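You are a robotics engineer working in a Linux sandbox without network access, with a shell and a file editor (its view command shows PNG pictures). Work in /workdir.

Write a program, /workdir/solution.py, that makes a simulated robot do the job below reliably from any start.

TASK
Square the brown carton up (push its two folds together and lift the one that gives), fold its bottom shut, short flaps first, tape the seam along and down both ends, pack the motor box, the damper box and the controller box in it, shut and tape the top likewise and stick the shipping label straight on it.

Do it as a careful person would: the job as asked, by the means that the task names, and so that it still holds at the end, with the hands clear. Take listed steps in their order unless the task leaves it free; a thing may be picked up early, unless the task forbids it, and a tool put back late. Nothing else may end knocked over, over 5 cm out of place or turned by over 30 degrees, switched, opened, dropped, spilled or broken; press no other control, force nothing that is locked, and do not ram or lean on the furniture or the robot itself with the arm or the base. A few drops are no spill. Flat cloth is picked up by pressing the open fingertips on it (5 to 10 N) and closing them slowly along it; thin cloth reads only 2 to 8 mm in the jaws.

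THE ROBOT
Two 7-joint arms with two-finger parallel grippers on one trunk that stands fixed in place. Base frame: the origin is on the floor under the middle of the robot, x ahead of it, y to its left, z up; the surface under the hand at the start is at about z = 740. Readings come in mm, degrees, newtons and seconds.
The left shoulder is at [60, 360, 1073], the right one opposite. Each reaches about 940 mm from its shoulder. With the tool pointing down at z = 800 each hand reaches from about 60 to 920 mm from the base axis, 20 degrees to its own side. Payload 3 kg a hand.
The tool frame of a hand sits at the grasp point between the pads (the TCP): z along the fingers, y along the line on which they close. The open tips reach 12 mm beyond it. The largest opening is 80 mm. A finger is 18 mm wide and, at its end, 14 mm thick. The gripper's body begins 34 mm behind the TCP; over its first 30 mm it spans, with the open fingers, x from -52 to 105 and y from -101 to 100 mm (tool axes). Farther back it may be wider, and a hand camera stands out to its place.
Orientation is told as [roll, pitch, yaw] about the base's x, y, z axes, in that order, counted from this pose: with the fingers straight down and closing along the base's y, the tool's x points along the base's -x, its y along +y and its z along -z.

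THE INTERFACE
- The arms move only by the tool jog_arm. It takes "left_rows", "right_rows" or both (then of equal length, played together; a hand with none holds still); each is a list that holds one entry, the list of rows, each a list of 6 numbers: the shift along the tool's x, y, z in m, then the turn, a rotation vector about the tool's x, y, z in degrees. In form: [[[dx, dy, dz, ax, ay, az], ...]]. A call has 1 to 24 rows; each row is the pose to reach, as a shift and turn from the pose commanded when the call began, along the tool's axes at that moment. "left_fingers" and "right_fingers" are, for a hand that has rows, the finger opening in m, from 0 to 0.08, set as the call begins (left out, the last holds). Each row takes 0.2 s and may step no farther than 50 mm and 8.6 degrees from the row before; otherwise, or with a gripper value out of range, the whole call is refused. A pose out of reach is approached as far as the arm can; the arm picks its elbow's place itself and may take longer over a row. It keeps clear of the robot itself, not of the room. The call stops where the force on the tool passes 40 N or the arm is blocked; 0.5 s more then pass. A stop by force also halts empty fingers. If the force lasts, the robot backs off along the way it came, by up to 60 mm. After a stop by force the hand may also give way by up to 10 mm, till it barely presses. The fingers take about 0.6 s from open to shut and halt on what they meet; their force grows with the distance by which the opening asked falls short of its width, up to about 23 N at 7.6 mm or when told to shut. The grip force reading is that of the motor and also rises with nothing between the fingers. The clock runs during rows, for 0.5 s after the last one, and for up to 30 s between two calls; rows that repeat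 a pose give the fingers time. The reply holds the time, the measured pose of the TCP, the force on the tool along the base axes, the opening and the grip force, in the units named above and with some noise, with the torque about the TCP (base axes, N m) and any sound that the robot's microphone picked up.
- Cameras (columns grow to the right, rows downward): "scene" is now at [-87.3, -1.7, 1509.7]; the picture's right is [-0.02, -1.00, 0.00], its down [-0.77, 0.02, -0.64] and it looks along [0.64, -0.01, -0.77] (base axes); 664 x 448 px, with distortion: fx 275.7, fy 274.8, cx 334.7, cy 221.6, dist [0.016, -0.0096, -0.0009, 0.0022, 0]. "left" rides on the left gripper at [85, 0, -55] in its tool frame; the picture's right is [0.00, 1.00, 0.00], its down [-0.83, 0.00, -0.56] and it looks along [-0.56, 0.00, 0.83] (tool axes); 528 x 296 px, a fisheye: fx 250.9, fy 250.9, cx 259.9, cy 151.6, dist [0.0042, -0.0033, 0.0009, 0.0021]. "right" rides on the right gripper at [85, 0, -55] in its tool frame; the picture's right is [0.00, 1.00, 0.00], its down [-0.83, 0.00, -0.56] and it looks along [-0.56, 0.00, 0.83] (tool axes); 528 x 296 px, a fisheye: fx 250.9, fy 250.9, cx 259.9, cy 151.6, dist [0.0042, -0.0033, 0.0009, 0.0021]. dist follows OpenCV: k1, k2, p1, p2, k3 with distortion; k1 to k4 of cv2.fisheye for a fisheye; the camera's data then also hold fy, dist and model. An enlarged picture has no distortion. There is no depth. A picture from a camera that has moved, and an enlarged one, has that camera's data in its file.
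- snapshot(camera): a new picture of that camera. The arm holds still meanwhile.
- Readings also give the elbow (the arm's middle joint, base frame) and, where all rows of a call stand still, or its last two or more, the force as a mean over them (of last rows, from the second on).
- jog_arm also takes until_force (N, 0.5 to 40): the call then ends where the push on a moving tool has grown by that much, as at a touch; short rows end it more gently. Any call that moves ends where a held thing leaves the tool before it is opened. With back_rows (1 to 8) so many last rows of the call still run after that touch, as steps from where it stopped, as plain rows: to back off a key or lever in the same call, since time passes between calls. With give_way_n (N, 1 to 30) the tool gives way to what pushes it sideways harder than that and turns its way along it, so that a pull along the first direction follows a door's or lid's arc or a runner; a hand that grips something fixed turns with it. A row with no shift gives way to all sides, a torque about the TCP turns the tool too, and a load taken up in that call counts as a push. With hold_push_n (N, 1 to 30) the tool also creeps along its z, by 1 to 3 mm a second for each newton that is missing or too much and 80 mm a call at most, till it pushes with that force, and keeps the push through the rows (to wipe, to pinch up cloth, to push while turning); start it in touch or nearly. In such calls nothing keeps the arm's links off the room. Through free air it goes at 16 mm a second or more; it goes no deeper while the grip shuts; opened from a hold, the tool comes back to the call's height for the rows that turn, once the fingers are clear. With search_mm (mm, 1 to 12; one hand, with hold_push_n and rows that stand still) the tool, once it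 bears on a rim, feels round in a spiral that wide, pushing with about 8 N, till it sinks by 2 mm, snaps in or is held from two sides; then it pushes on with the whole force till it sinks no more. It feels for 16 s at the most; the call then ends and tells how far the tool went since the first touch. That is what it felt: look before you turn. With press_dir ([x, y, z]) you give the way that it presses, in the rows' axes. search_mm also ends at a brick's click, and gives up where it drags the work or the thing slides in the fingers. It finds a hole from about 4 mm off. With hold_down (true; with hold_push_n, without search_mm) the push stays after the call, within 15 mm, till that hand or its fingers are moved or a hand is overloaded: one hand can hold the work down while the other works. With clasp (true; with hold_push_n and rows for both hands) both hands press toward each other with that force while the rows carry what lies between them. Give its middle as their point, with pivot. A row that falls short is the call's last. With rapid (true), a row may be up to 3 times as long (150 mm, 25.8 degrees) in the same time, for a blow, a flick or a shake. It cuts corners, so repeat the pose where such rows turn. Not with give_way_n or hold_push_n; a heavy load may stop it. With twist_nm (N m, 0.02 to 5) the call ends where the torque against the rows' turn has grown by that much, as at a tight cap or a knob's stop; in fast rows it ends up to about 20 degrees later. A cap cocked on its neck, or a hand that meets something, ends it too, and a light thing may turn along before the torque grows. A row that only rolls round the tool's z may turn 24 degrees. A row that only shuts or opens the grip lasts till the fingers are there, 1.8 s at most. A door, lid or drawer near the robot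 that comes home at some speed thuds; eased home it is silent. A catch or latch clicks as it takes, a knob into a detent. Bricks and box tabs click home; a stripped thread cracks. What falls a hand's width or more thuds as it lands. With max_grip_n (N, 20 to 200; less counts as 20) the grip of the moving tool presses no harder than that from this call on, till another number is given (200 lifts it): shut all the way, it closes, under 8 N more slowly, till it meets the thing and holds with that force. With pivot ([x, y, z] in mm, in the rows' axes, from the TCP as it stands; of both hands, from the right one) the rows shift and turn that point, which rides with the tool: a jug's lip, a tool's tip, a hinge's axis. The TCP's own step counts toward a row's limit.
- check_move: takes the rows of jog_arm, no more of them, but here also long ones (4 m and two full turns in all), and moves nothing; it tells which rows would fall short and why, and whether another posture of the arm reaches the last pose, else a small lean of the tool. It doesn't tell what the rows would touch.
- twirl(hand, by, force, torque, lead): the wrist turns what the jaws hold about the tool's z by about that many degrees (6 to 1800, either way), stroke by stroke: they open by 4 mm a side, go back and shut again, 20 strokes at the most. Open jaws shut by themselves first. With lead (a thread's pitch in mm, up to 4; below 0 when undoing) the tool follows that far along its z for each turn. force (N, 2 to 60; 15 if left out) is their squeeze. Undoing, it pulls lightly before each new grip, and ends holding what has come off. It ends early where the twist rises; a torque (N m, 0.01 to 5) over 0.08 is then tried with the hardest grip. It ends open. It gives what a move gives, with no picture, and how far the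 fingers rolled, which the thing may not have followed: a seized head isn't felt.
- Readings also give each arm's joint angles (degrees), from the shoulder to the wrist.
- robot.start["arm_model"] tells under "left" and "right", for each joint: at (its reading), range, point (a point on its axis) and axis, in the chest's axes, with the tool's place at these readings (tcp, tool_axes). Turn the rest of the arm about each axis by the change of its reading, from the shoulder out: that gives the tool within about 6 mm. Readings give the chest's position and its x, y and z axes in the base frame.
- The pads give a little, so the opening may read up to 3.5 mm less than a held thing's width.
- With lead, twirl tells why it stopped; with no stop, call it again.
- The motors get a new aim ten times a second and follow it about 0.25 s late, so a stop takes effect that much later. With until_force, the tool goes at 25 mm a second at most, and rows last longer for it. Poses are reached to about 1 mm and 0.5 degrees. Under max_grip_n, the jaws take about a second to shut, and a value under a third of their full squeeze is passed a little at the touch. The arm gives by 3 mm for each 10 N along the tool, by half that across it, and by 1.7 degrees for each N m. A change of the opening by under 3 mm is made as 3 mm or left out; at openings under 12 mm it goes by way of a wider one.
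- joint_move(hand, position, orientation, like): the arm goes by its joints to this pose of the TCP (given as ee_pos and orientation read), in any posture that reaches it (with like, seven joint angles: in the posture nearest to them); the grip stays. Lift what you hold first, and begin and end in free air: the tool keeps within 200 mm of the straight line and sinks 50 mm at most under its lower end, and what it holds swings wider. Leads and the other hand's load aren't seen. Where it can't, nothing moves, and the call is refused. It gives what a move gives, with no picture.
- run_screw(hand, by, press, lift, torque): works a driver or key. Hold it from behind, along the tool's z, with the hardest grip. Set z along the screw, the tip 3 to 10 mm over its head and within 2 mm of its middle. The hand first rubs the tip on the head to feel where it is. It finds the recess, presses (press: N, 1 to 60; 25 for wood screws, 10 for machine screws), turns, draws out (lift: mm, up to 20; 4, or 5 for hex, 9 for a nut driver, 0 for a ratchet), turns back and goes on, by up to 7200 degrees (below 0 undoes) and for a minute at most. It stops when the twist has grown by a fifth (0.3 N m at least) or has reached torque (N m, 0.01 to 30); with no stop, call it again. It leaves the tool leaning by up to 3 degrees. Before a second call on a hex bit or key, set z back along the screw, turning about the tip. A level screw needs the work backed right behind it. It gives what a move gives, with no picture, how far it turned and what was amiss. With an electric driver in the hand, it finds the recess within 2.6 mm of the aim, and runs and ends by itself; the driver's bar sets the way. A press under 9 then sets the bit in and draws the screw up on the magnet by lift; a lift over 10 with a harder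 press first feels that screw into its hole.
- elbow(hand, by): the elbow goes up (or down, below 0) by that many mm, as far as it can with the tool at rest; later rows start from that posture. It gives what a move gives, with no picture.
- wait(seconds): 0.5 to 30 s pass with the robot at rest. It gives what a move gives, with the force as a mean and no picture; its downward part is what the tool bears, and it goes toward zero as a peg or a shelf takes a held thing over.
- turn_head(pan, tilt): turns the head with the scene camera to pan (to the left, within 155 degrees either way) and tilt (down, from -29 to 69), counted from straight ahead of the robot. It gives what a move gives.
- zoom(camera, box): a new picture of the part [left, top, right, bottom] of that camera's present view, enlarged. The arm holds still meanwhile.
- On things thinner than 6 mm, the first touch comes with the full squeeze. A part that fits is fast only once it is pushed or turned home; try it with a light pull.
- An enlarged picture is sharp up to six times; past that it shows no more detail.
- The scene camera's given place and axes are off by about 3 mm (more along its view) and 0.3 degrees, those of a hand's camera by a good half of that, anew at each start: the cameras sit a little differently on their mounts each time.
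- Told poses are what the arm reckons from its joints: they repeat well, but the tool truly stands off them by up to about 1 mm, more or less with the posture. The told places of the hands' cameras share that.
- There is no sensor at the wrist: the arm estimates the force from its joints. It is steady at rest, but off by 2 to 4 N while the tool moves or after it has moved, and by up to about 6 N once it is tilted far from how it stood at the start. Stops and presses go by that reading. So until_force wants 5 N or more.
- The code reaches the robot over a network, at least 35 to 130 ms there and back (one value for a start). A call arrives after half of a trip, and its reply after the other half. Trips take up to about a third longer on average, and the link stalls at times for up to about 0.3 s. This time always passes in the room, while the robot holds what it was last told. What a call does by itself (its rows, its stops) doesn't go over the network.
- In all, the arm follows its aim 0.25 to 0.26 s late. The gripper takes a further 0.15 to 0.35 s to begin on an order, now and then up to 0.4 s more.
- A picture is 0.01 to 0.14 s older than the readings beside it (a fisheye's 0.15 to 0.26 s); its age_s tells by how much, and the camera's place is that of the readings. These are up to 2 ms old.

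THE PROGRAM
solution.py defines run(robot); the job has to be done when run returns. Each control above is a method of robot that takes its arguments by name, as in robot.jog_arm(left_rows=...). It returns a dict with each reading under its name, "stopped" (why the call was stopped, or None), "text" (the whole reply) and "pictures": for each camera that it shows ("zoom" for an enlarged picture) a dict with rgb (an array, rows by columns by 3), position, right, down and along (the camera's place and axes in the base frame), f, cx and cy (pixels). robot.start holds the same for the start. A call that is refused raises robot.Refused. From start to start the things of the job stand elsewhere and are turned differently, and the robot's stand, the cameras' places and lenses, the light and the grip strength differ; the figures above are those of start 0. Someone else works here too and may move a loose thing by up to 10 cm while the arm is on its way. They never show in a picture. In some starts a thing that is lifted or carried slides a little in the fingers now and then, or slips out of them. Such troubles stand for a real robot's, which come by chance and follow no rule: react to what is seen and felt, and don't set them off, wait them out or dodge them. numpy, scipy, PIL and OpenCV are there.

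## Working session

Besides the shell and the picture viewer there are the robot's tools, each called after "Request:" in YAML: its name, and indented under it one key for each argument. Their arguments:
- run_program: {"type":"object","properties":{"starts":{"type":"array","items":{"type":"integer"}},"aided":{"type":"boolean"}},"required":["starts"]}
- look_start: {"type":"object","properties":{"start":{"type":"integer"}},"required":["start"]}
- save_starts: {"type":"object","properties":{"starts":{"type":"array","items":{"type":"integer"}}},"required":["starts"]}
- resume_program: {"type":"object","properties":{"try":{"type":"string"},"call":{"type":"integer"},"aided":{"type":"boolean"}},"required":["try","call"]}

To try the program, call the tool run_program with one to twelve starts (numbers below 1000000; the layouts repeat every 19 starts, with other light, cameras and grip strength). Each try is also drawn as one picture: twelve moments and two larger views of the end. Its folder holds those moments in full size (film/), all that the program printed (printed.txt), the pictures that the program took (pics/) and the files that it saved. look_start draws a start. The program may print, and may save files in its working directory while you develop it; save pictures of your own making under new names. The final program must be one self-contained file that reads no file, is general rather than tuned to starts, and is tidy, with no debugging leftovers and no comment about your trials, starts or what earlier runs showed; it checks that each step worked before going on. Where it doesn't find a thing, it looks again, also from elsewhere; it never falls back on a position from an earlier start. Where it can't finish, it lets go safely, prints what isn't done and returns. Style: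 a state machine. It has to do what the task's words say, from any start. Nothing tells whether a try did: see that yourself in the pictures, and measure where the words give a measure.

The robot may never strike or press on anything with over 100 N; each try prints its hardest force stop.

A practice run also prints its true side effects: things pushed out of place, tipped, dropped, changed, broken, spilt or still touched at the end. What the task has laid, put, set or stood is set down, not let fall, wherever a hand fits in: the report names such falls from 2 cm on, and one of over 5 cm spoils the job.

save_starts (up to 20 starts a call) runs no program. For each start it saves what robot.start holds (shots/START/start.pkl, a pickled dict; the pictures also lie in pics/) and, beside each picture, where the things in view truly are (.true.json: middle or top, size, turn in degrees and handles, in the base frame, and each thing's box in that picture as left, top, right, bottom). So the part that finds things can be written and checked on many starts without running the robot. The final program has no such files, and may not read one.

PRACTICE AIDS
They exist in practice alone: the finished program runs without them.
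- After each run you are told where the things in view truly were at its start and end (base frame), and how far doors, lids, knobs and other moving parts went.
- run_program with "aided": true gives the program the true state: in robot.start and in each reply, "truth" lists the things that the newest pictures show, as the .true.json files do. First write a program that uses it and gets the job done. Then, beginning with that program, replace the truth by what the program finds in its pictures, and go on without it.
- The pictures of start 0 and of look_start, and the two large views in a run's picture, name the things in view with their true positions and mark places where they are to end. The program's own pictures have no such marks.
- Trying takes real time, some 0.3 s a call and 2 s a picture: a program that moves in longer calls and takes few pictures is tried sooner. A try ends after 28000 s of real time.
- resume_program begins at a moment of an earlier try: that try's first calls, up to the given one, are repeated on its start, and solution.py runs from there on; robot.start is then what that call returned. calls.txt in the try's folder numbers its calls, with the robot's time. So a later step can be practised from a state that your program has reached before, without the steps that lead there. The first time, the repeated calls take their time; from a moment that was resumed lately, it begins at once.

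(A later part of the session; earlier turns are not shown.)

```bash
cd /workdir; sed -n 331,620p src/h_job.py
```

```text
            return arms.force("right") @ carton.e

        for up in (0, -1.5, 1.5):
            if push((2, -14, up), (2, 22, up), step=4) > 12:
                if push((6, 22, up), (10, 19, up), (15, 15), (20, 11), (30, 8), step=6) < 16:
                    return
                push((15, 15), (2, 15, up), step=8)
            push((2, -14, up), step=6)
        raise Trouble("neither fold gives")

    def stand_carton(self):
        """Lift the squared carton by a flap and stand it bottom up."""
        arms, carton = self.arms, self.carton
        if carton.stance != LYING:
            self.clear(self.working_room())
            return self.turn_for_short_flaps
        arms.rest("right")
        self.approach("left", lifting_pose(carton, 60), lifting_pose(carton))
        arms.move("left", lifting_pose(carton, 60), grip=36)
        arms.move("left", lifting_pose(carton), step=12)
        self.pinch()
        middle = carton.at(SHORT / 2 * cos(carton.shear), 0, CARD + SHORT / 2 * sin(carton.shear))
        point, axes = arms.aim["left"]
        held = axes.T @ (middle - point)

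        def holding(place, height, pitch=90):
            return placed(place.at(up=height), turn(place.e, -pitch) @ turn(Z, place.yaw - carton.yaw) @ axes, held)

        lying, site = Thing(*middle[:2], carton.yaw), self.folding_site
        standing = LONG_HINGE + FLAP
        arms.move("left", holding(lying, 110, 0), *[holding(lying, 170, pitch) for pitch in (15, 40, 65)],
                  holding(lying, 150), holding(site, 140), step=18, swing=5)
        arms.move("left", holding(site, standing), step=4)
        self.carton = replace(site, shear=carton.shear)
        self.unpinch()
        self.look_at_carton(self.carton, carton)
        return self.stand_carton

    def pinch(self):
        if not 0.8 < self.arms.grip("left", 0) < 8:
            raise Trouble("the flap is not in the hand")

    def unpinch(self):
        self.arms.grip("left", 30)
        self.arms.shift("left", -45 * self.arms.aim["left"][1][:, 2], step=15)
        self.rise("left")

    def turn_carton(self, site):
        """Slide the open carton to a site by its left flap; say whether it was there already."""
        carton = self.carton
        if carton.offset(site) < 18 and abs(carton.yaw - site.yaw) < 5:
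            return True
        goal = replace(carton, x=site.x, y=site.y, yaw=site.yaw)
        self.arms.rest("right")
        self.approach("left", pinching_pose(carton, 50))
        self.arms.move("left", pinching_pose(carton, 50), grip=44)
        self.arms.move("left", pinching_pose(carton), step=12)
        self.pinch()
        self.arms.move("left", *[pinching_pose(carton.toward(goal, share)) for share in np.linspace(0, 1, 6)[1:]],
                       step=8, swing=3)
        self.carton = goal
        self.unpinch()
        self.look_at_carton()
        return False

    def turn_for_short_flaps(self):
        return self.fold_short_flaps if self.turn_carton(self.folding_site) else self.turn_for_short_flaps

    def fold_short_flaps(self):
        """Fold both short flaps well past flat, so that they stay down."""
        arms, carton = self.arms, self.carton
        self.approach_both(short_flap_pose, (0, 110, 15, 25), (60, 60))
        arms.move_both(short_flap_pose, carton, (0, 110, 15, 25), (0, 60, 15, 15), grip=80, step=25)
        arms.move_both(short_flap_pose, carton, (0, 60), (20, 60), (40, 60), (60, 60), (80, 60), (90, 57, 20),
                       (100, 52, 25), (105, 40, 20), (115, 32), (135, 30, 10), (150, 30, 8), (161, 30, 5), step=5.5)
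        self.robot.wait(seconds=4)
        arms.move_both(short_flap_pose, carton, (135, 30, 10), (120, 30), (90, 30), (45, 45), (0, 80, 15, 20), step=10)
        self.rise(*HANDS)
        carton = self.look_at_carton(replace(carton, near=86, far=86))
        return self.turn_for_long_flaps if min(carton.near, carton.far) > 60 else self.turn_for_short_flaps

    def turn_for_long_flaps(self):
        return self.fold_long_flaps if self.turn_carton(self.taping_site) else self.turn_for_long_flaps

    def swing_long_flaps(self, goal, rest):
        """Push both long flaps in to an angle, from which they spring back to another."""
        arms, carton = self.arms, self.carton
        start = min(carton.left, carton.right, 0) - 22
        self.approach_both(long_flap_pose, (start, 105), (goal,))
        arms.move_both(long_flap_pose, carton, (start, 105), (start,), grip=60, step=20)
        arms.move_both(long_flap_pose, carton, *[(angle,) for angle in np.linspace(start, goal, 9)[1:]], step=5.5)
        self.robot.wait(seconds=3)
        back = rest - 15
        arms.move_both(long_flap_pose, carton, *[(angle,) for angle in np.linspace(goal, back, 4)[1:]],
                       (back - 10, 100), step=10)
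        self.rise(*HANDS)
        return self.look_at_carton(replace(carton, left=rest, right=rest))

    def fold_long_flaps(self):
        carton = self.swing_long_flaps(86, 50)
        if min(carton.left, carton.right) < 32:
            return self.fold_long_flaps
        self.done.add("fold the top shut" if carton.stance == UPRIGHT else "fold the bottom shut")
        return self.tape

    def tape(self):
        """Hold the long flaps down and run the gun up the far end, along the seam and down the near end."""
        arms, carton = self.arms, self.carton

        def roll(*keys, **how):
            arms.move("right", *[taping_pose(carton, *key) for key in keys], **how)

        grip = gun_grip(self.look_down_at("right", GUN, gun_grip(self.things[GUN])))
        self.approach("left", seam_holding_pose(carton, 70), seam_holding_pose(carton, 0))
        arms.move("left", seam_holding_pose(carton, 75), grip=78)
        arms.move("left", seam_holding_pose(carton, -4), step=6)
        arms.move("right", shifted(grip, 45 * Z), grip=50)
        arms.move("right", grip, step=10)
        if not 17 < arms.grip("right", 0) < 27:
            raise Trouble("the tape gun is not in the hand")
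        self.put_back = lambda: self.lay_gun(grip)
        arms.move("right", shifted(grip, 60 * Z), shifted(grip, 200 * Z), taping_pose(carton, 150, 60),
                  step=25, swing=5)
        roll((137, -48), step=20)
        roll((120, -48), (120, -2), step=4.5)
        roll((118, 6), (114, 10), (105, 9), step=3)
        roll((55, 9), step=5)
        arms.move("left", seam_holding_pose(carton, 30), side_holding_pose(carton, 60, 56),
                  side_holding_pose(carton, 20), grip=60)
        arms.move("left", side_holding_pose(carton, -5), step=4)
        roll((0, 8, 24), (-70, 7, 50), (-112, 7, 50), step=6, swing=3)
        roll((-121, 7, 50), (-126, 2, 50), (-127, -6, 50), (-123, -10, 50), (-119, -14, 50), step=3)
        roll((-119, -48, 50), step=5)
        roll((-150, -48, 50), (-170, -20, 40), (-170, 60, 25), step=8)
        arms.move("left", side_holding_pose(carton, 30), side_holding_pose(carton, 120, 60), step=20)
        self.put_back = None
        self.lay_gun(grip)
        self.carton = replace(carton, left=90, right=90, near=90, far=90)
        self.rise(*HANDS)
        carton = self.look_at_carton()
        if min(carton.left, carton.right) < 80:
            raise Trouble("the tape does not hold")
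        self.done.add("tape the top" if carton.stance == UPRIGHT else "tape the bottom")
        return self.stick_label if carton.stance == UPRIGHT else self.roll_over

    def lay_gun(self, grip):
        self.arms.shift("right", 60 * Z, step=20)
        self.arms.move("right", shifted(grip, 220 * Z), shifted(grip, 20 * Z), step=30, swing=5)
        self.arms.move("right", shifted(grip, Z / 2), step=5)
        self.arms.grip("right", 55)
        self.arms.shift("right", 50 * Z, step=20)

    def roll_over(self):
        """Clasp the carton and roll it a quarter turn away, twice, so that it stands on its bottom."""
        arms, carton = self.arms, self.carton
        if carton.stance == UPRIGHT:
            self.done.add("turn the carton upright")
            return self.spread_flaps
        site = rolled_site(self.taping_site, ON_END if carton.stance == BOTTOM_UP else UPRIGHT)
        goal = carton.toward(site, 1)

        def rolling(start, hand, roll, lift, gap):
            return clasping_pose(start.toward(goal, min(1, roll / 45)), hand, roll, lift, gap)

        self.approach_both(rolling, (0, 0, 50), (0, 0, 0))
        arms.move_both(rolling, carton, (0, 100, 50), (0, 0, 15), grip=50 if carton.stance == BOTTOM_UP else 70)
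        arms.move_both(rolling, carton, (0, 0, -4), step=4)
        arms.move_both(rolling, carton, *[(roll, 10, -4) for roll in range(0, 91, 10)], step=10, swing=4)
        arms.move_both(rolling, carton, (90, -0.5, -4), (90, -0.5, 12), step=3.5)
        arms.move_both(rolling, carton, (90, 20, 50))
        flaps = 90 if site.stance == ON_END else 0
        self.carton = replace(site, left=flaps, right=flaps, near=flaps, far=flaps)
        self.rise(*HANDS)
        self.look_at_carton(self.carton, carton)
        return self.roll_over

    def spread_flaps(self):
        """Bend the long flaps outward, to make room for the hand."""
        arms, carton = self.arms, self.carton
        if max(carton.left, carton.right) < -28:
            return self.pack
        self.approach_both(spreading_pose, (0, 110, 14), (40, 58))
        arms.move_both(spreading_pose, carton, (0, 110, 14), (0, 60, 14), grip=60, step=20)
        arms.move_both(spreading_pose, carton, (20, 60), (40, 58), (60, 55), (80, 55), step=6)
        arms.move_both(spreading_pose, carton, (50, 58), (20, 62), (10, 100, 5), step=15)
        self.rise(*HANDS)
        self.look_at_carton(replace(carton, left=-39, right=-39))
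        return self.spread_flaps

    def pack(self):
        """Put the next box into the carton."""
        name = next((name for name in BOX_SIZES if f"pack the {name}" not in self.done), None)
        if name is None:
            return self.raise_flaps
        arms, carton, berth = self.arms, self.carton, BERTHS[name]
        box, rating = packing_grip(name, self.things[name], self.obstacles(name) + [carton])
        if rating < 3:
            self.park([name], self.working_room())
            return self.pack
        arms.rest("left")
        grip = self.take_box("right", name, box, berth.hold)
        self.put_back = lambda: arms.move("right", lifted, grip, step=15)
        goal = box_grip(packed_box(carton, name), *berth.hold)
        height = carton.at(up=carton.rim + FLAP + 16 + box.height)[2]
        lifted = shifted(grip, Z * (height - grip[0][2]))
        over = np.array([*carton.at()[:2], height]), goal[1]
        aside = shifted(goal, berth.sidestep * carton.n)
        way_in = [shifted(over, -60 * Z), shifted(aside, 70 * Z)]
        arms.move("right", lifted, *swinging("right", lifted, over), step=30)
        self.put_back = None
        arms.move("right", *way_in, step=15)
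        arms.move("right", shifted(aside, 35 * Z), shifted(goal, 20 * Z), goal, step=6)
        self.release_box("right", box)
        arms.move("right", *way_in[::-1], over, step=14)
        del self.things[name]
        self.rise("right")
        self.look_at_carton()
        self.done.add(f"pack the {name}")
        return self.pack

    def raise_flaps(self):
        """Stand the spread flaps up again."""
        if min(self.carton.left, self.carton.right) > -22:
            return self.turn_for_short_flaps
        self.swing_long_flaps(13, -8)
        return self.raise_flaps

    def stick_label(self):
        """Peel the label off its feeder and lay it beside the seam, far end first."""
        arms, carton = self.arms, self.carton

        def plan(option):
            hand, pitch, roll, target = option
            return Plan([(hand, peeling_pose(self.things[LABEL], pitch, roll, out, up))
                         for out, up in ((48, 4), (90, 4), (70, 130))]
                        + [(hand, laying_pose(target, roll, out, up)) for out, up in ((61, 150), (125, 40))],
                        opening=30, margin=15)

        targets = [Label(*carton.at(0, 30)[:2], carton.yaw + way, carton.rim + 1.7) for way in (180, 0)]
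        (hand, pitch, roll, target), _ = choose(list(product(HANDS, (45, 52), (1, -1), targets)), plan,
                                                self.obstacles(LABEL) + [carton.part(0, 0, 227, 158, 95)],
                                                lambda option: 0.5 * option[1] - 22)
        arms.rest(*set(HANDS) - {hand})
        label = self.look_down_at(hand, LABEL, peeling_pose(self.things[LABEL], pitch, roll, 48, 4))

        def peeling(*keys):
            return [peeling_pose(label, pitch, roll, *key) for key in keys]

        def laying(*keys):
            return [laying_pose(target, roll, *key) for key in keys]

        arms.move(hand, *peeling((90, 20)), grip=30)
        arms.move(hand, *peeling((75, 4), (48, 4), (19 + 31 * cos(pitch), 31 * sin(pitch))), step=6)
        arms.grip(hand, 0)
        arms.move(hand, *peeling((38, 45), (45, 80), (70, 130)), step=8)
        self.rise(hand)
        arms.travel(hand, laying((61, 190), (100, 220)), laying((88, 42))[0])
        arms.move(hand, *laying((61, 108)), step=15)
        arms.move(hand, *laying((61, 88), (77, 57), (88, 42)), step=4)
        arms.grip(hand, 30)
        arms.move(hand, *laying((112, 38), (130, 45)), step=4)
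        self.things[LABEL] = target
        self.rise(hand)
        return self.rub_label

    def rub_label(self):
        """Rub the label down along its sides and its middle."""
        arms, label = self.arms, self.things[LABEL]

        def rubbing(side, along, up):
            return touching(label.at(along, 0, label.up + up), pitched(side * label.e, 28), Z)

        (hand, side), _ = choose(list(product(HANDS, (1, -1))),
                                 lambda way: Plan([(way[0], rubbing(way[1], along, 0)) for along in (-50, 50)]), [])
        arms.rest(*set(HANDS) - {hand})
        self.approach(hand, rubbing(side, -48, 0))
        for opening in (0, 40):
            arms.move(hand, rubbing(side, -48, 15), grip=opening, step=25)
            arms.move(hand, *[rubbing(side, *key) for key in ((-48, -3), (48, -3), (48, 15))], step=5)
        self.rise(hand)
        self.done.add("stick the label on")
        return None


def run(robot):
    job = Job(robot)
    job.run(job.survey)
```

```bash
cd /workdir; cat dev/patch.py dev/build.py dev/log.py dev/x_lab.py; ls runs | tail -8; ls runs/$(ls runs | tail -2 | head -1)
```

```text
# ---- development aid (not part of the final program)
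import json, pickle, traceback, time, sys
from PIL import Image
np.set_printoptions(suppress=True, precision=1, legacy='1.25')
class Spy:
    def __init__(s, robot):
        s.robot=robot; s.Refused=robot.Refused; s.n=RESUME[0] if RESUME else 0; s.truth={}; s.log=open('moves.txt','w'); s.peak=0
        s.start=dict(robot.start)
        if RESUME:
            if 'left_ee_pos' not in s.start: s.start=dict(s.wait(seconds=0.5))
            s.start['pictures']={c:s.snapshot(camera=c)['pictures'][c] for c in('scene','left','right')}
        s.take(s.start)
    def take(s,r):
        for t in r.get('truth',[]): s.truth[t['name']]=dict(t,n=s.n)
    def __getattr__(s,name):
        def call(**k):
            s.n+=1
            fr=[f for f in traceback.extract_stack() if f.name in Job.__dict__ and f.name!='run' or f.name=='<module>'][-9:]; fr=[fr[0]]+[f for f in fr if f.name!='<module>']; where=' '.join(f'{f.name}:{f.lineno}' for f in fr[1:][:1]+fr[2:][-1:])
            try: r=getattr(s.robot,name)(**k)
            except s.Refused as e:
                s.log.write(f'{s.n} {name} {where} REFUSED {e}\n'); s.log.flush(); raise
            s.take(r)
            for p in r.get('pictures',{}).values(): p['truth']=r.get('truth'); p['n']=s.n; p['camera_name']=k.get('camera')
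            if 'left_ee_pos' in r:
                hs=[h for h in HANDS if h+'_rows' in k or k.get('hand')==h]
                ex=[l for l in r['text'].split('\n') if l and not l.startswith(('clock','left_','right_','chest','head','left joints','right joints','stops so far'))]
                s.log.write(f"{s.n} {r['clock']} {name[:3]} {where} "+' '.join(f"| {h[0]} {np.round(r[h+'_ee_pos']).astype(int).tolist()} F{np.round(r[h+'_wrist_force']).astype(int).tolist()} w{r[h+'_grip_width']:.0f} q{np.round(r[h+'_joint angles']).astype(int).tolist()}".replace(', ',',') for h in hs)+(' !! '+' / '.join(ex) if ex else '')+'\n'); s.log.flush()
                if any('reach' in l for l in ex): print('   reach',s.n,where,ex[0][:170])
            return r
        return call
def true_carton(T,guess):
    c=T['brown carton']; w=T['brown carton back wall']; now=lambda k,d: T[k]['now'] if k in T and T[k]['n']>=c['n']-2 else d
    f=np.array(c['centre']); b=np.array(w['centre']); shear=180-w['now']
    if c['tilt']<45: return Carton(f[0],f[1],c['yaw'],LYING,shear)
    m=(f+b)/2; st=UPRIGHT if m[2]<820 else ON_END if m[2]<861 else BOTTOM_UP
    ref=guess.yaw if guess and guess.stance!=LYING else -20
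    if st==ON_END: yaw=ref+wrap(c['yaw']-90-ref,180); m=m-37*heading(yaw)
    else: yaw=ref+wrap(c['yaw']-ref,180)
    if st==ON_END: return Carton(m[0],m[1],yaw,st,90,90,90,90,90)
    end='top' if st==UPRIGHT else 'bottom'; g=guess if guess and guess.stance==st else Carton(0,0,0,st)
    near,far=('right','left') if st==UPRIGHT else('left','right')
    return Carton(m[0],m[1],yaw,st,shear if st==BOTTOM_UP else 180-shear,now(f'brown carton back {end} flap',g.left),now(f'brown carton front {end} flap',g.right),now(f'brown carton {near} {end} flap',g.near),now(f'brown carton {far} {end} flap',g.far))
def true_thing(T,name,guess=None):
    if name==GUN: t=T['red tape gun']; return Gun(*t['centre'][:2],t['yaw'])
    if name==LABEL: t=T['shipping label']; return Label(*t['centre'][:2],t['yaw']+270,t['centre'][2]-TABLE)
    t=T[name]; yaw=t['yaw']+(90 if name=='damper box' else 0)
    if guess: yaw=guess.yaw+wrap(yaw-guess.yaw,90 if name=='motor box' else 180)
    return Block(*t['centre'][:2],yaw,*BOX_SIZES[name])
def true_bench(T):
    o=np.array(T['landing cloth']['centre'][:2])-[495,389] if 'landing cloth' in T else np.array([50,-50]); o=np.round(o/50)*50
    t=T.get('carton leaflet') or print('   no leaflet') or dict(centre=[o[0]+835,o[1]-120],yaw=-90)
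    return Bench(335+o[0],330+o[1],Block(*t['centre'][:2],t['yaw']+90,193,420,265))
def brief(t):
    return type(t).__name__[0]+'('+' '.join(f'{v:.1f}' if isinstance(v,float) else str(v) for v in t.__dict__.values())+')' if isinstance(t,Thing) else str(t)
def keep(kind,pics,args,true):
    name=f"case_{pics[-1]['n']:03d}_{kind}.pkl"
    pickle.dump(dict(kind=kind,pics=[{k:(cv2.imencode('.png',v)[1] if k=='rgb' else v) for k,v in p.items()} for p in pics],args=repr(args),true=repr(true)),open(name,'wb'))
def instrument(spy):
    G=globals(); init=View.__init__
    def keeping(s,picture,*a,**k): init(s,picture,*a,**k); s.picture=dict(picture,table_tint=s.table_tint)
    View.__init__=keeping
    def wrapit(fn,true_of=lambda a:None):
        real=G.get(fn)
        if not real: return
        def f(*a):
            isv=lambda x: isinstance(x,View) or isinstance(x,list) and x and isinstance(x[0],View)
            pics=[v.picture for x in a if isv(x) for v in (x if isinstance(x,list) else [x])]; rest=tuple(x for x in a if not isv(x))
            try: true=true_of(a) if spy.truth else None
            except KeyError as e: true=None
            keep(fn+('_'+a[0][:3] if isinstance(a[0],str) else ''),pics,rest,true)
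            t0=time.process_time(); err=None
            try: r=real(*a)
            except Trouble as e: r='FAILED '+str(e); err=e
            spy.log.write(f'    {fn} {a[0] if isinstance(a[0],str) else ""} {brief(r)} {time.process_time()-t0:.1f}s\n'+(f'      true {brief(true)}\n' if true else ''))
            if MODE=='aided' and true and fn in('see','see_carton') and pics[0]['camera_name']!='scene': return true
            if err: raise err
            return r
        G[fn]=f
    T=spy.truth
    fresh=lambda k: T[k]['n']>=spy.n-2 or None
    wrapit('see_bench')
    wrapit('spot',lambda a:true_thing(T,a[0]))
    wrapit('see',lambda a:true_thing(T,a[0],a[2]))
    wrapit('spot_carton',lambda a:true_carton(T,a[2][0]))
    wrapit('see_carton',lambda a:fresh('brown carton') and true_carton(T,a[1][0]))
    for fn in('see_tape','see_packed','see_label','see_held'): wrapit(fn)
FIELDS=('bench','carton','things','squaring_site','folding_site','taping_site','done')
def run(robot):
    spy=Spy(robot); instrument(spy); job=Job(spy); out=open('states.txt','w'); t0=time.time()
    names=[n for n,f in Job.__dict__.items() if callable(f) and n in STATE_NAMES]
    for n in names:
        def w(f=getattr(job,n),n=n):
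            out.write(f"{spy.n} {dict({k:getattr(job,k) for k in FIELDS},state=n,aim={h:(a[0].tolist(),a[1].tolist()) for h,a in job.arms.aim.items()})!r}\n"); out.flush()
            spy.log.write(f'== {n} {spy.n}\n')
            if n in STOP_AT: print('stopping at',n,spy.n); raise SystemExit
            return f()
        w.__name__=n; setattr(job,n,w)
    state=job.survey
    if RESUME:
        d=eval(RESUME[1]); state=getattr(job,d.pop('state')); job.arms.aim={h:(np.array(a[0]),np.array(a[1])) for h,a in d.pop('aim').items()}; job.__dict__.update(d)
    if MAX_TROUBLE is not None:
        rec=job.recover; count=[0]
        def recover(state):
            count[0]+=1
            if count[0]>MAX_TROUBLE: print('too much trouble',spy.n); raise SystemExit
            return rec(state)
        job.recover=recover
    try: job.run(state)
    except SystemExit: pass
    json.dump(spy.truth,open('truth.json','w'))
    print('calls',spy.n,'real',round(time.time()-t0))
STATE_NAMES='survey clear_table slide_carton square stand_carton turn_for_short_flaps fold_short_flaps turn_for_long_flaps fold_long_flaps tape roll_over spread_flaps pack raise_flaps stick_label rub_label'.split()
STOP_AT=(); MAX_TROUBLE=1
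"""python dev/build.py [final | aided | blind] [try call]  -> solution.py"""
import sys,glob,re
mode=sys.argv[1]
src=''.join(open(f).read() for f in sorted(glob.glob('/workdir/src/*.py')))
if mode!='final':
    res='None'
    extra=[a for a in sys.argv if a.endswith('.py')][1:]; sys.argv=[a for a in sys.argv if a not in extra]
    if len(sys.argv)>3:
        run=glob.glob(f'/workdir/runs/{sys.argv[2]}*')[0]
        for l in open(run+'/states.txt'):
            k,rest=l.split(' ',1)
            if k==sys.argv[3]: res=repr((int(k),rest.strip()))
        assert res!='None'
    src+=f'\nMODE={mode!r}\nRESUME={res}\n'+open('/workdir/dev/patch.py').read()
    for f in extra: src+=open(f).read()
open('/workdir/solution.py','w').write(src)
"""python dev/log.py run [from_call [to_call]] [-q] [-a]"""
import sys,glob,re
a=[x for x in sys.argv[1:] if x[0]!='-']; run=sorted(glob.glob(f'/workdir/runs/{a[0]}*'))[0]; lo=int(a[1]) if len(a)>1 else 0; hi=int(a[2]) if len(a)>2 else 1e9; n=0; skip=False
for l in open(run+'/moves.txt'):
    l=l.rstrip(); m=re.match(r'(\d+) ',l)
    if m: n=int(m[1])
    if l.startswith('=='): n=int(l.split()[-1])
    if not lo<=n<=hi: continue
    if l.startswith('      true'):
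        if skip: continue
    else: skip='-a' not in sys.argv and 'FAILED' not in l and (l.startswith(('    spot ','    see_bench')) or l.startswith('    see ') and prev.startswith('    spot ')); prev=l
    if skip: continue
    if '-s' in sys.argv and m and '!!' not in l and 'REFUSED' not in l: continue
    if '-q' not in sys.argv: l=re.sub(r' q\[[^]]*\]','',l)
    l=re.sub(r'^(\d+) [\d.]+ (jo[gi]) ',lambda m:m[1]+(' J ' if m[2]=='joi' else ' '),l).replace(' (the readings are from after the stop); the commanded pose is now the measured one','')
    print(l[:260])

_move=Arms.move; _travel=Arms.travel
def peek(arms,hand):
    fr=[f.name for f in traceback.extract_stack()]
    if 'stick_label' in fr or 'rub_label' in fr:
        r=arms.robot.zoom(camera=hand,box=[110,0,410,295]); T=arms.robot.truth; t=T.get('shipping label')
        Image.fromarray(r['pictures']['zoom']['rgb']).save(f'peek_{arms.robot.n}.png'); print(arms.robot.n,np.round(arms.pose(hand)[0]),t and (t['centre'],t['yaw'],t['tilt'],t['foot_top_z'],t['n']))
def move(s,hand,*a,**k): _move(s,hand,*a,**k); peek(s,hand)
def travel(s,hand,*a,**k): _travel(s,hand,*a,**k); peek(s,hand)
Arms.move=move; Arms.travel=travel; MAX_TROUBLE=0
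068_start5
069_start5
070_start5
071_start5
072_start5
073_start5
074_start5
075_start5
calls.txt
case_126_see_carton.pkl
case_139_see_carton.pkl
case_150_see_carton.pkl
case_153_see_tap.pkl
case_169_spot_carton.pkl
case_169_spot_con.pkl
case_169_spot_dam.pkl
case_169_spot_mot.pkl
case_169_spot_shi.pkl
case_169_spot_tap.pkl
case_170_see_mot.pkl
case_171_see_dam.pkl
case_172_see_con.pkl
case_175_see_tap.pkl
case_207_see_carton.pkl
case_220_see_carton.pkl
case_233_see_carton.pkl
case_243_see_carton.pkl
case_247_see_mot.pkl
case_261_see_carton.pkl
case_265_see_dam.pkl
case_279_see_carton.pkl
case_283_see_con.pkl
case_297_see_carton.pkl
case_308_see_carton.pkl
case_321_see_carton.pkl
case_333_see_carton.pkl
case_346_see_carton.pkl
case_357_see_carton.pkl
case_360_see_tap.pkl
case_392_see_carton.pkl
case_396_see_shi.pkl
film
film.png
moves.txt
pics
printed.txt
solution.py
states.txt
truth.json
```

View /workdir/start0/pics/000_scene.png

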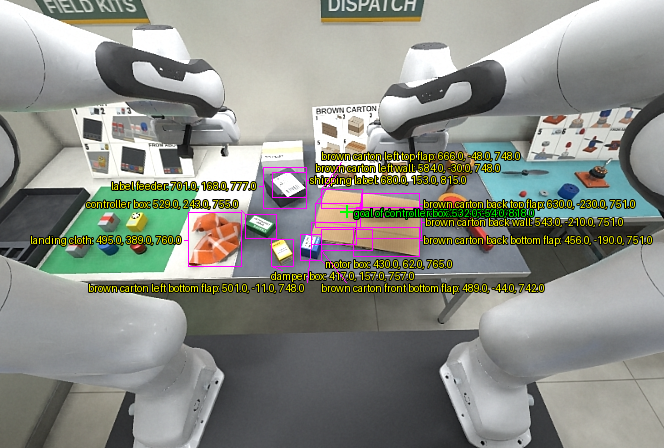

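```bash
cd /workdir; ls runs | tr '\n' ' '; tail -40 runs/060*/solution.py; cat runs/060*/printed.txt | head -40; python dev/log.py 074 392
```

```text
002_start0 003_start0 004_start0 005_start0 006_start5 007_start5 008_start5 009_start5 010_start1 011_start1 012_start17 013_start7 014_start7 015_start7 016_start5 017_start5 018_start5 019_start5 020_start5 021_start5 022_start5 023_start5 024_start5 025_start5 026_start5 027_start5 028_start5 029_start5 030_start5 031_start5 032_start5 033_start5 034_start5 035_start5 036_start5 037_start5 038_start5 039_start5 040_start5 041_start5 042_start5 043_start5 044_start5 045_start5 046_start5 047_start5 048_start5 049_start5 050_start5 051_start5 052_start5 053_start5 054_start5 055_start5 056_start5 057_start5 058_start5 059_start5 060_start5 061_start24 062_start19 062_start20 062_start21 062_start22 062_start23 062_start25 062_start26 062_start27 062_start28 063_start29 063_start30 063_start31 063_start32 063_start33 063_start34 063_start35 063_start36 063_start37 064_start5 065_start5 066_start5 067_start5 068_start5 069_start5 070_start5 071_start5 072_start5 073_start5 074_start5 075_start5     go(b,left=[(g+150*Z+60*d,R),(g+60*d,R)],fingers={'left':50}); J(b); go(b,left=[(g,R)],step=15); go(b,left=[(g,R)],fingers={'left':0})
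    off=R.T@(M0-g); Q=rot(Z,a1-a0)@R
    go(b,left=[at(M1,Q,off)],step=8,ang=3); st(b,'moved'); J(b)
    p,R=b.cmd['left']; go(b,left=[(p,R)],fingers={'left':50}); go(b,left=[(p-50*R[:,2],R),(p-50*R[:,2]+100*Z,R)]); st(b,'free')
def tape(b,M,a,tail=60):
    e,n,W=axes(a)
    d=W@np.array([cd(140),sd(140),0]); L=lambda z: at(M-65*e+z*Z,claspR(d,Z,55),[7.3,0,11.3])
    def G(x,z,psi=0):
        p,Q=gp([x,0,z],psi); return M+W@p,W@Q
    def rd(tag):
        f=W.T@b.force('right'); p,R=b.pose('right'); q=W.T@(p+R@ROLL-M)
        print(tag,'F',f.round(1),'roller',q.round(1),'w',b.r['right_grip_width'],'FL',b.r['left_wrist_force'])
    go(b,left=[L(140),L(70)],fingers={'left':76}); go(b,left=[L(-4)],step=6); st(b,'hold'); J(b)
    p,R=b.cmd['right']
    go(b,right=[(p+100*Z,R),G(150,70)],step=30,ang=5); go(b,right=[G(135,-tail)],step=20); J(b)
    go(b,right=[G(120,-tail)],step=4); rd('wall')
    go(b,right=[G(120,-2)],step=5); rd('up')
    go(b,right=[G(118,6),G(114,10),G(105,9)],step=3); rd('edge')
    go(b,right=[G(55,9)],step=5); rd('top')
    F=lambda y,z: at(M+30*e+n*y+z*Z,claspR(n,Z,55),[7.3,0,11.3])
    go(b,left=[L(30),F(120,60),F(64,20)],fingers={'left':60}); go(b,left=[F(64,-5)],step=4)
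    go(b,right=[G(0,8,24),G(-70,7,50),G(-112,7,50)],step=6,ang=3); rd(50)
    go(b,right=[G(-121,7,50),G(-126,2,50),G(-127,-6,50),G(-123,-10,50),G(-119,-14,50)],step=3); rd('edge')
    go(b,right=[G(-119,-tail,50)],step=5); rd('down'); J(b)
    go(b,right=[G(-150,-tail,50),G(-170,-20,40),G(-170,60,25),G(-120,120,0)],step=8); st(b,'off')
    q,Q=b.cmd['left']; go(b,left=[(q+100*Z+60*n,Q)],step=20)
def run(robot):
    np.set_printoptions(suppress=True)
    b=Bot(robot); h='right'
    def lab(tag):
        r=robot.snapshot(camera='scene'); t=thing(r,'shipping label') or thing(robot.snapshot(camera=h),'shipping label'); c=thing(r,'brown carton'); print(tag,t and (t['centre'],t['yaw'],t['tilt'],t['foot_top_z']),c and (c['centre'],c['yaw']),b.r[h+'_grip_width'],b.r[h+'_wrist_force'],[l for l in b.r['text'].split('\n') if 'heard' in l])
    M=np.array([589,-223,845.]); e,n,W=axes(15); d=-e; C=M+30*n; far=C+57*d; print('C',C)
    p=55; R=frame(d*cd(p)-Z*sd(p),-Z)
    P=lambda x,z:(far-x*d+z*Z,R)
    go(b,right=[P(86,34)],step=3); lab('low'); hand_zoom(b,h,far-50*d+10*Z,80,'a')
    go(b,right=[P(86,34)]*3,fingers={h:30}); lab('open'); hand_zoom(b,h,far-50*d+10*Z,80,'b')
    go(b,right=[P(96,34)],step=3); lab('away'); hand_zoom(b,h,far-70*d+10*Z,80,'c')
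    go(b,right=[P(108,36)],step=3); lab('away'); hand_zoom(b,h,far-70*d+10*Z,80,'d')
    go(b,right=[P(125,40)],step=3); lab('away'); hand_zoom(b,h,far-70*d+10*Z,80,'e')
    go(b,right=[P(140,70)],step=4); lab('away'); hand_zoom(b,h,far-70*d+10*Z,80,'f'); J(b)
C [ 581.23542865 -194.02222521  845.        ]
low ([566.0, -198.0, 865.0], 104.0, 10, [845.0, 885.0]) None 0.4 [-4.6, 2.2, 0.8] []
open ([573.0, -196.0, 860.0], 103.0, 19, [845.0, 876.0]) ([612.0, -296.0, 792.0], -166.0) 30.4 [-2.7, 2.2, 0.9] []
away ([574.0, -195.0, 856.0], 103.0, 9, [845.0, 867.0]) ([612.0, -296.0, 792.0], -166.0) 30.4 [-2.0, 2.1, 0.8] []
away ([575.0, -195.0, 846.0], 103.0, 2, [845.0, 847.0]) ([612.0, -296.0, 792.0], -166.0) 30.4 [-2.6, 1.2, 0.4] []
away ([575.0, -195.0, 846.0], 103.0, 2, [845.0, 847.0]) ([612.0, -296.0, 792.0], -166.0) 30.4 [-1.2, 1.6, 1.3] []
away ([575.0, -195.0, 846.0], 103.0, 2, [845.0, 847.0]) ([612.0, -296.0, 792.0], -166.0) 30.4 [-1.5, 0.4, -1.3] []
   J [-6, -29, 0, 143, 0, 66, -6] [34, 52, -27, 65, 18, 102, 82]
== stick_label 392
393 J stick_label:1544 | l [430,500,1120] F[1,-1,0] w60
394 J stick_label:1545 approach:1034 | r [549,12,1048] F[0,-2,0] w55
395 stick_label:1545 look_down_at:1117 | r [548,12,925] F[0,0,-2] w80
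    see shipping label L(694.6 -30.6 164.0 75) 0.2s
      true L(697.0 -33.0 164.0 75.0)
397 stick_label:1553 | r [611,-8,835] F[1,-1,-1] w30
398 stick_label:1554 | r [656,-20,838] F[-5,-2,-1] w30
399 stick_label:1555 | r [658,-22,838] F[1,0,-1] w0
400 stick_label:1556 | r [630,-14,945] F[1,-1,-2] w0
401 stick_label:1557 rise:1050 | r [630,-14,1048] F[1,1,-2] w0
402 J stick_label:1558 | r [544,-251,1035] F[-1,1,0] w0
403 stick_label:1559 | r [544,-251,953] F[0,1,2] w0
404 stick_label:1560 | r [570,-244,887] F[-1,3,1] w0
405 stick_label:1561 | r [570,-244,887] F[-1,3,1] w30
406 stick_label:1562 | r [610,-234,890] F[0,2,0] w30
407 stick_label:1564 rise:1050 | r [610,-234,1041] F[0,1,0] w30
== rub_label 407
408 J rub_label:1577 approach:1034 | r [497,-264,1015] F[-1,1,2] w30
409 rub_label:1579 | r [496,-265,884] F[0,2,2] w0 !! stopped in row 6 (right hand): the force on the tool passed its limit at 40 N
410 let_go:1068 | r [497,-265,884] F[0,2,1] w20
411 let_go:1068 rise:1050 | r [496,-266,1014] F[1,2,0] w20
412 J let_go:1068 | r [430,-500,1120] F[1,1,1] w20
```

```bash
cd /workdir; ls runs/074*/film runs/074*/pics | head -60; ls runs/075*/; cat runs/075*/printed.txt; cat tmp/mm.py; tail -5 runs/074*/calls.txt | cut -c1-300
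```

```text
runs/074_start5/film:
00_211s.png
01_223s.png
02_263s.png
03_295s.png
04_350s.png
05_393s.png
06_464s.png
07_516s.png
08_609s.png
09_677s.png
10_791s.png
11_849s.png

runs/074_start5/pics:
140_zoom.json
140_zoom.png
141_scene.json
141_scene.png
142_left.json
142_left.png
143_right.json
143_right.png
156_zoom.json
156_zoom.png
157_zoom.json
157_zoom.png
171_zoom.json
171_zoom.png
172_zoom.json
172_zoom.png
183_zoom.json
183_zoom.png
184_zoom.json
184_zoom.png
187_zoom.json
187_zoom.png
205_zoom.json
205_zoom.png
206_zoom.json
206_zoom.png
207_zoom.json
207_zoom.png
208_zoom.json
208_zoom.png
212_zoom.json
212_zoom.png
246_zoom.json
246_zoom.png
247_zoom.json
247_zoom.png
261_zoom.json
261_zoom.png
262_zoom.json
262_zoom.png
275_zoom.json
275_zoom.png
276_zoom.json
276_zoom.png
286_zoom.json
calls.txt
case_402_see_shi.pkl
film
film.png
moves.txt
peek_397.png
peek_399.png
peek_401.png
peek_404.png
peek_406.png
peek_408.png
peek_410.png
peek_413.png
peek_415.png
peek_417.png
peek_419.png
peek_421.png
peek_424.png
peek_426.png
peek_429.png
peek_431.png
peek_434.png
pics
printed.txt
solution.py
states.txt
truth.json
397 [ 431.  500. 1120.] ([697.0, -33.0, 815.0], -106.0, 0, [814.0, 816.0], 397)
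399 [ 548.   12. 1047.] ([697.0, -33.0, 815.0], -106.0, 0, [814.0, 816.0], 399)
401 [548.  12. 925.] ([697.0, -33.0, 815.0], -106.0, 0, [814.0, 816.0], 401)
404 [610.  -8. 835.] ([697.0, -33.0, 815.0], -106.0, 0, [814.0, 816.0], 404)
406 [656. -21. 838.] ([698.0, -33.0, 822.0], -106.0, 0, [815.0, 828.0], 406)
408 [659. -22. 840.] ([697.0, -34.0, 841.0], -106.0, 44, [815.0, 867.0], 408)
410 [630. -14. 945.] ([661.0, -24.0, 901.0], -106.0, 55, [856.0, 947.0], 410)
413 [ 544. -252. 1035.] ([518.0, -257.0, 987.0], 105.0, 63, [937.0, 1036.0], 413)
415 [ 544. -251.  953.] ([518.0, -257.0, 904.0], 105.0, 63, [854.0, 954.0], 415)
417 [ 570. -244.  886.] ([537.0, -253.0, 842.0], 105.0, 51, [797.0, 888.0], 417)
419 [ 570. -244.  887.] ([542.0, -251.0, 840.0], 105.0, 43, [801.0, 879.0], 419)
421 [ 610. -234.  890.] ([579.0, -239.0, 849.0], 104.0, 38, [813.0, 884.0], 421)
424 [ 497. -264. 1015.] ([470.0, -262.0, 965.0], -152.0, 91, [897.0, 1033.0], 424)
426 [ 497. -264.  873.] ([494.0, -247.0, 838.0], -165.0, 153, [799.0, 878.0], 426)
429 [ 590. -238.  874.] ([583.0, -223.0, 824.0], -165.0, 111, [770.0, 878.0], 429)
431 [ 497. -264.  873.] ([489.0, -243.0, 819.0], -165.0, 93, [759.0, 878.0], 431)
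434 [ 589. -240.  874.] ([544.0, -231.0, 843.0], -165.0, 90, [775.0, 911.0], 434)
All done.
calls 436 real 72
import sys
from PIL import Image, ImageDraw
out=sys.argv[1]; cols=int(sys.argv[2]); fs=sys.argv[3:]
ims=[Image.open(f).convert('RGB') for f in fs]
w=max(i.width for i in ims); h=max(i.height for i in ims)
rows=(len(ims)+cols-1)//cols
M=Image.new('RGB',(w*cols,h*rows))
for k,i in enumerate(ims):
    ImageDraw.Draw(i).text((3,3),fs[k].split('/')[-1],fill=(255,0,255))
    M.paste(i,((k%cols)*w,(k//cols)*h))
if M.width>1600: M=M.resize((1600,int(M.height*1600/M.width)),Image.LANCZOS)
M.save(out)
408 841.1 s joint_move
409 843.0 s jog_arm
410 844.6 s jog_arm
411 846.0 s jog_arm
412 849.5 s joint_move
```

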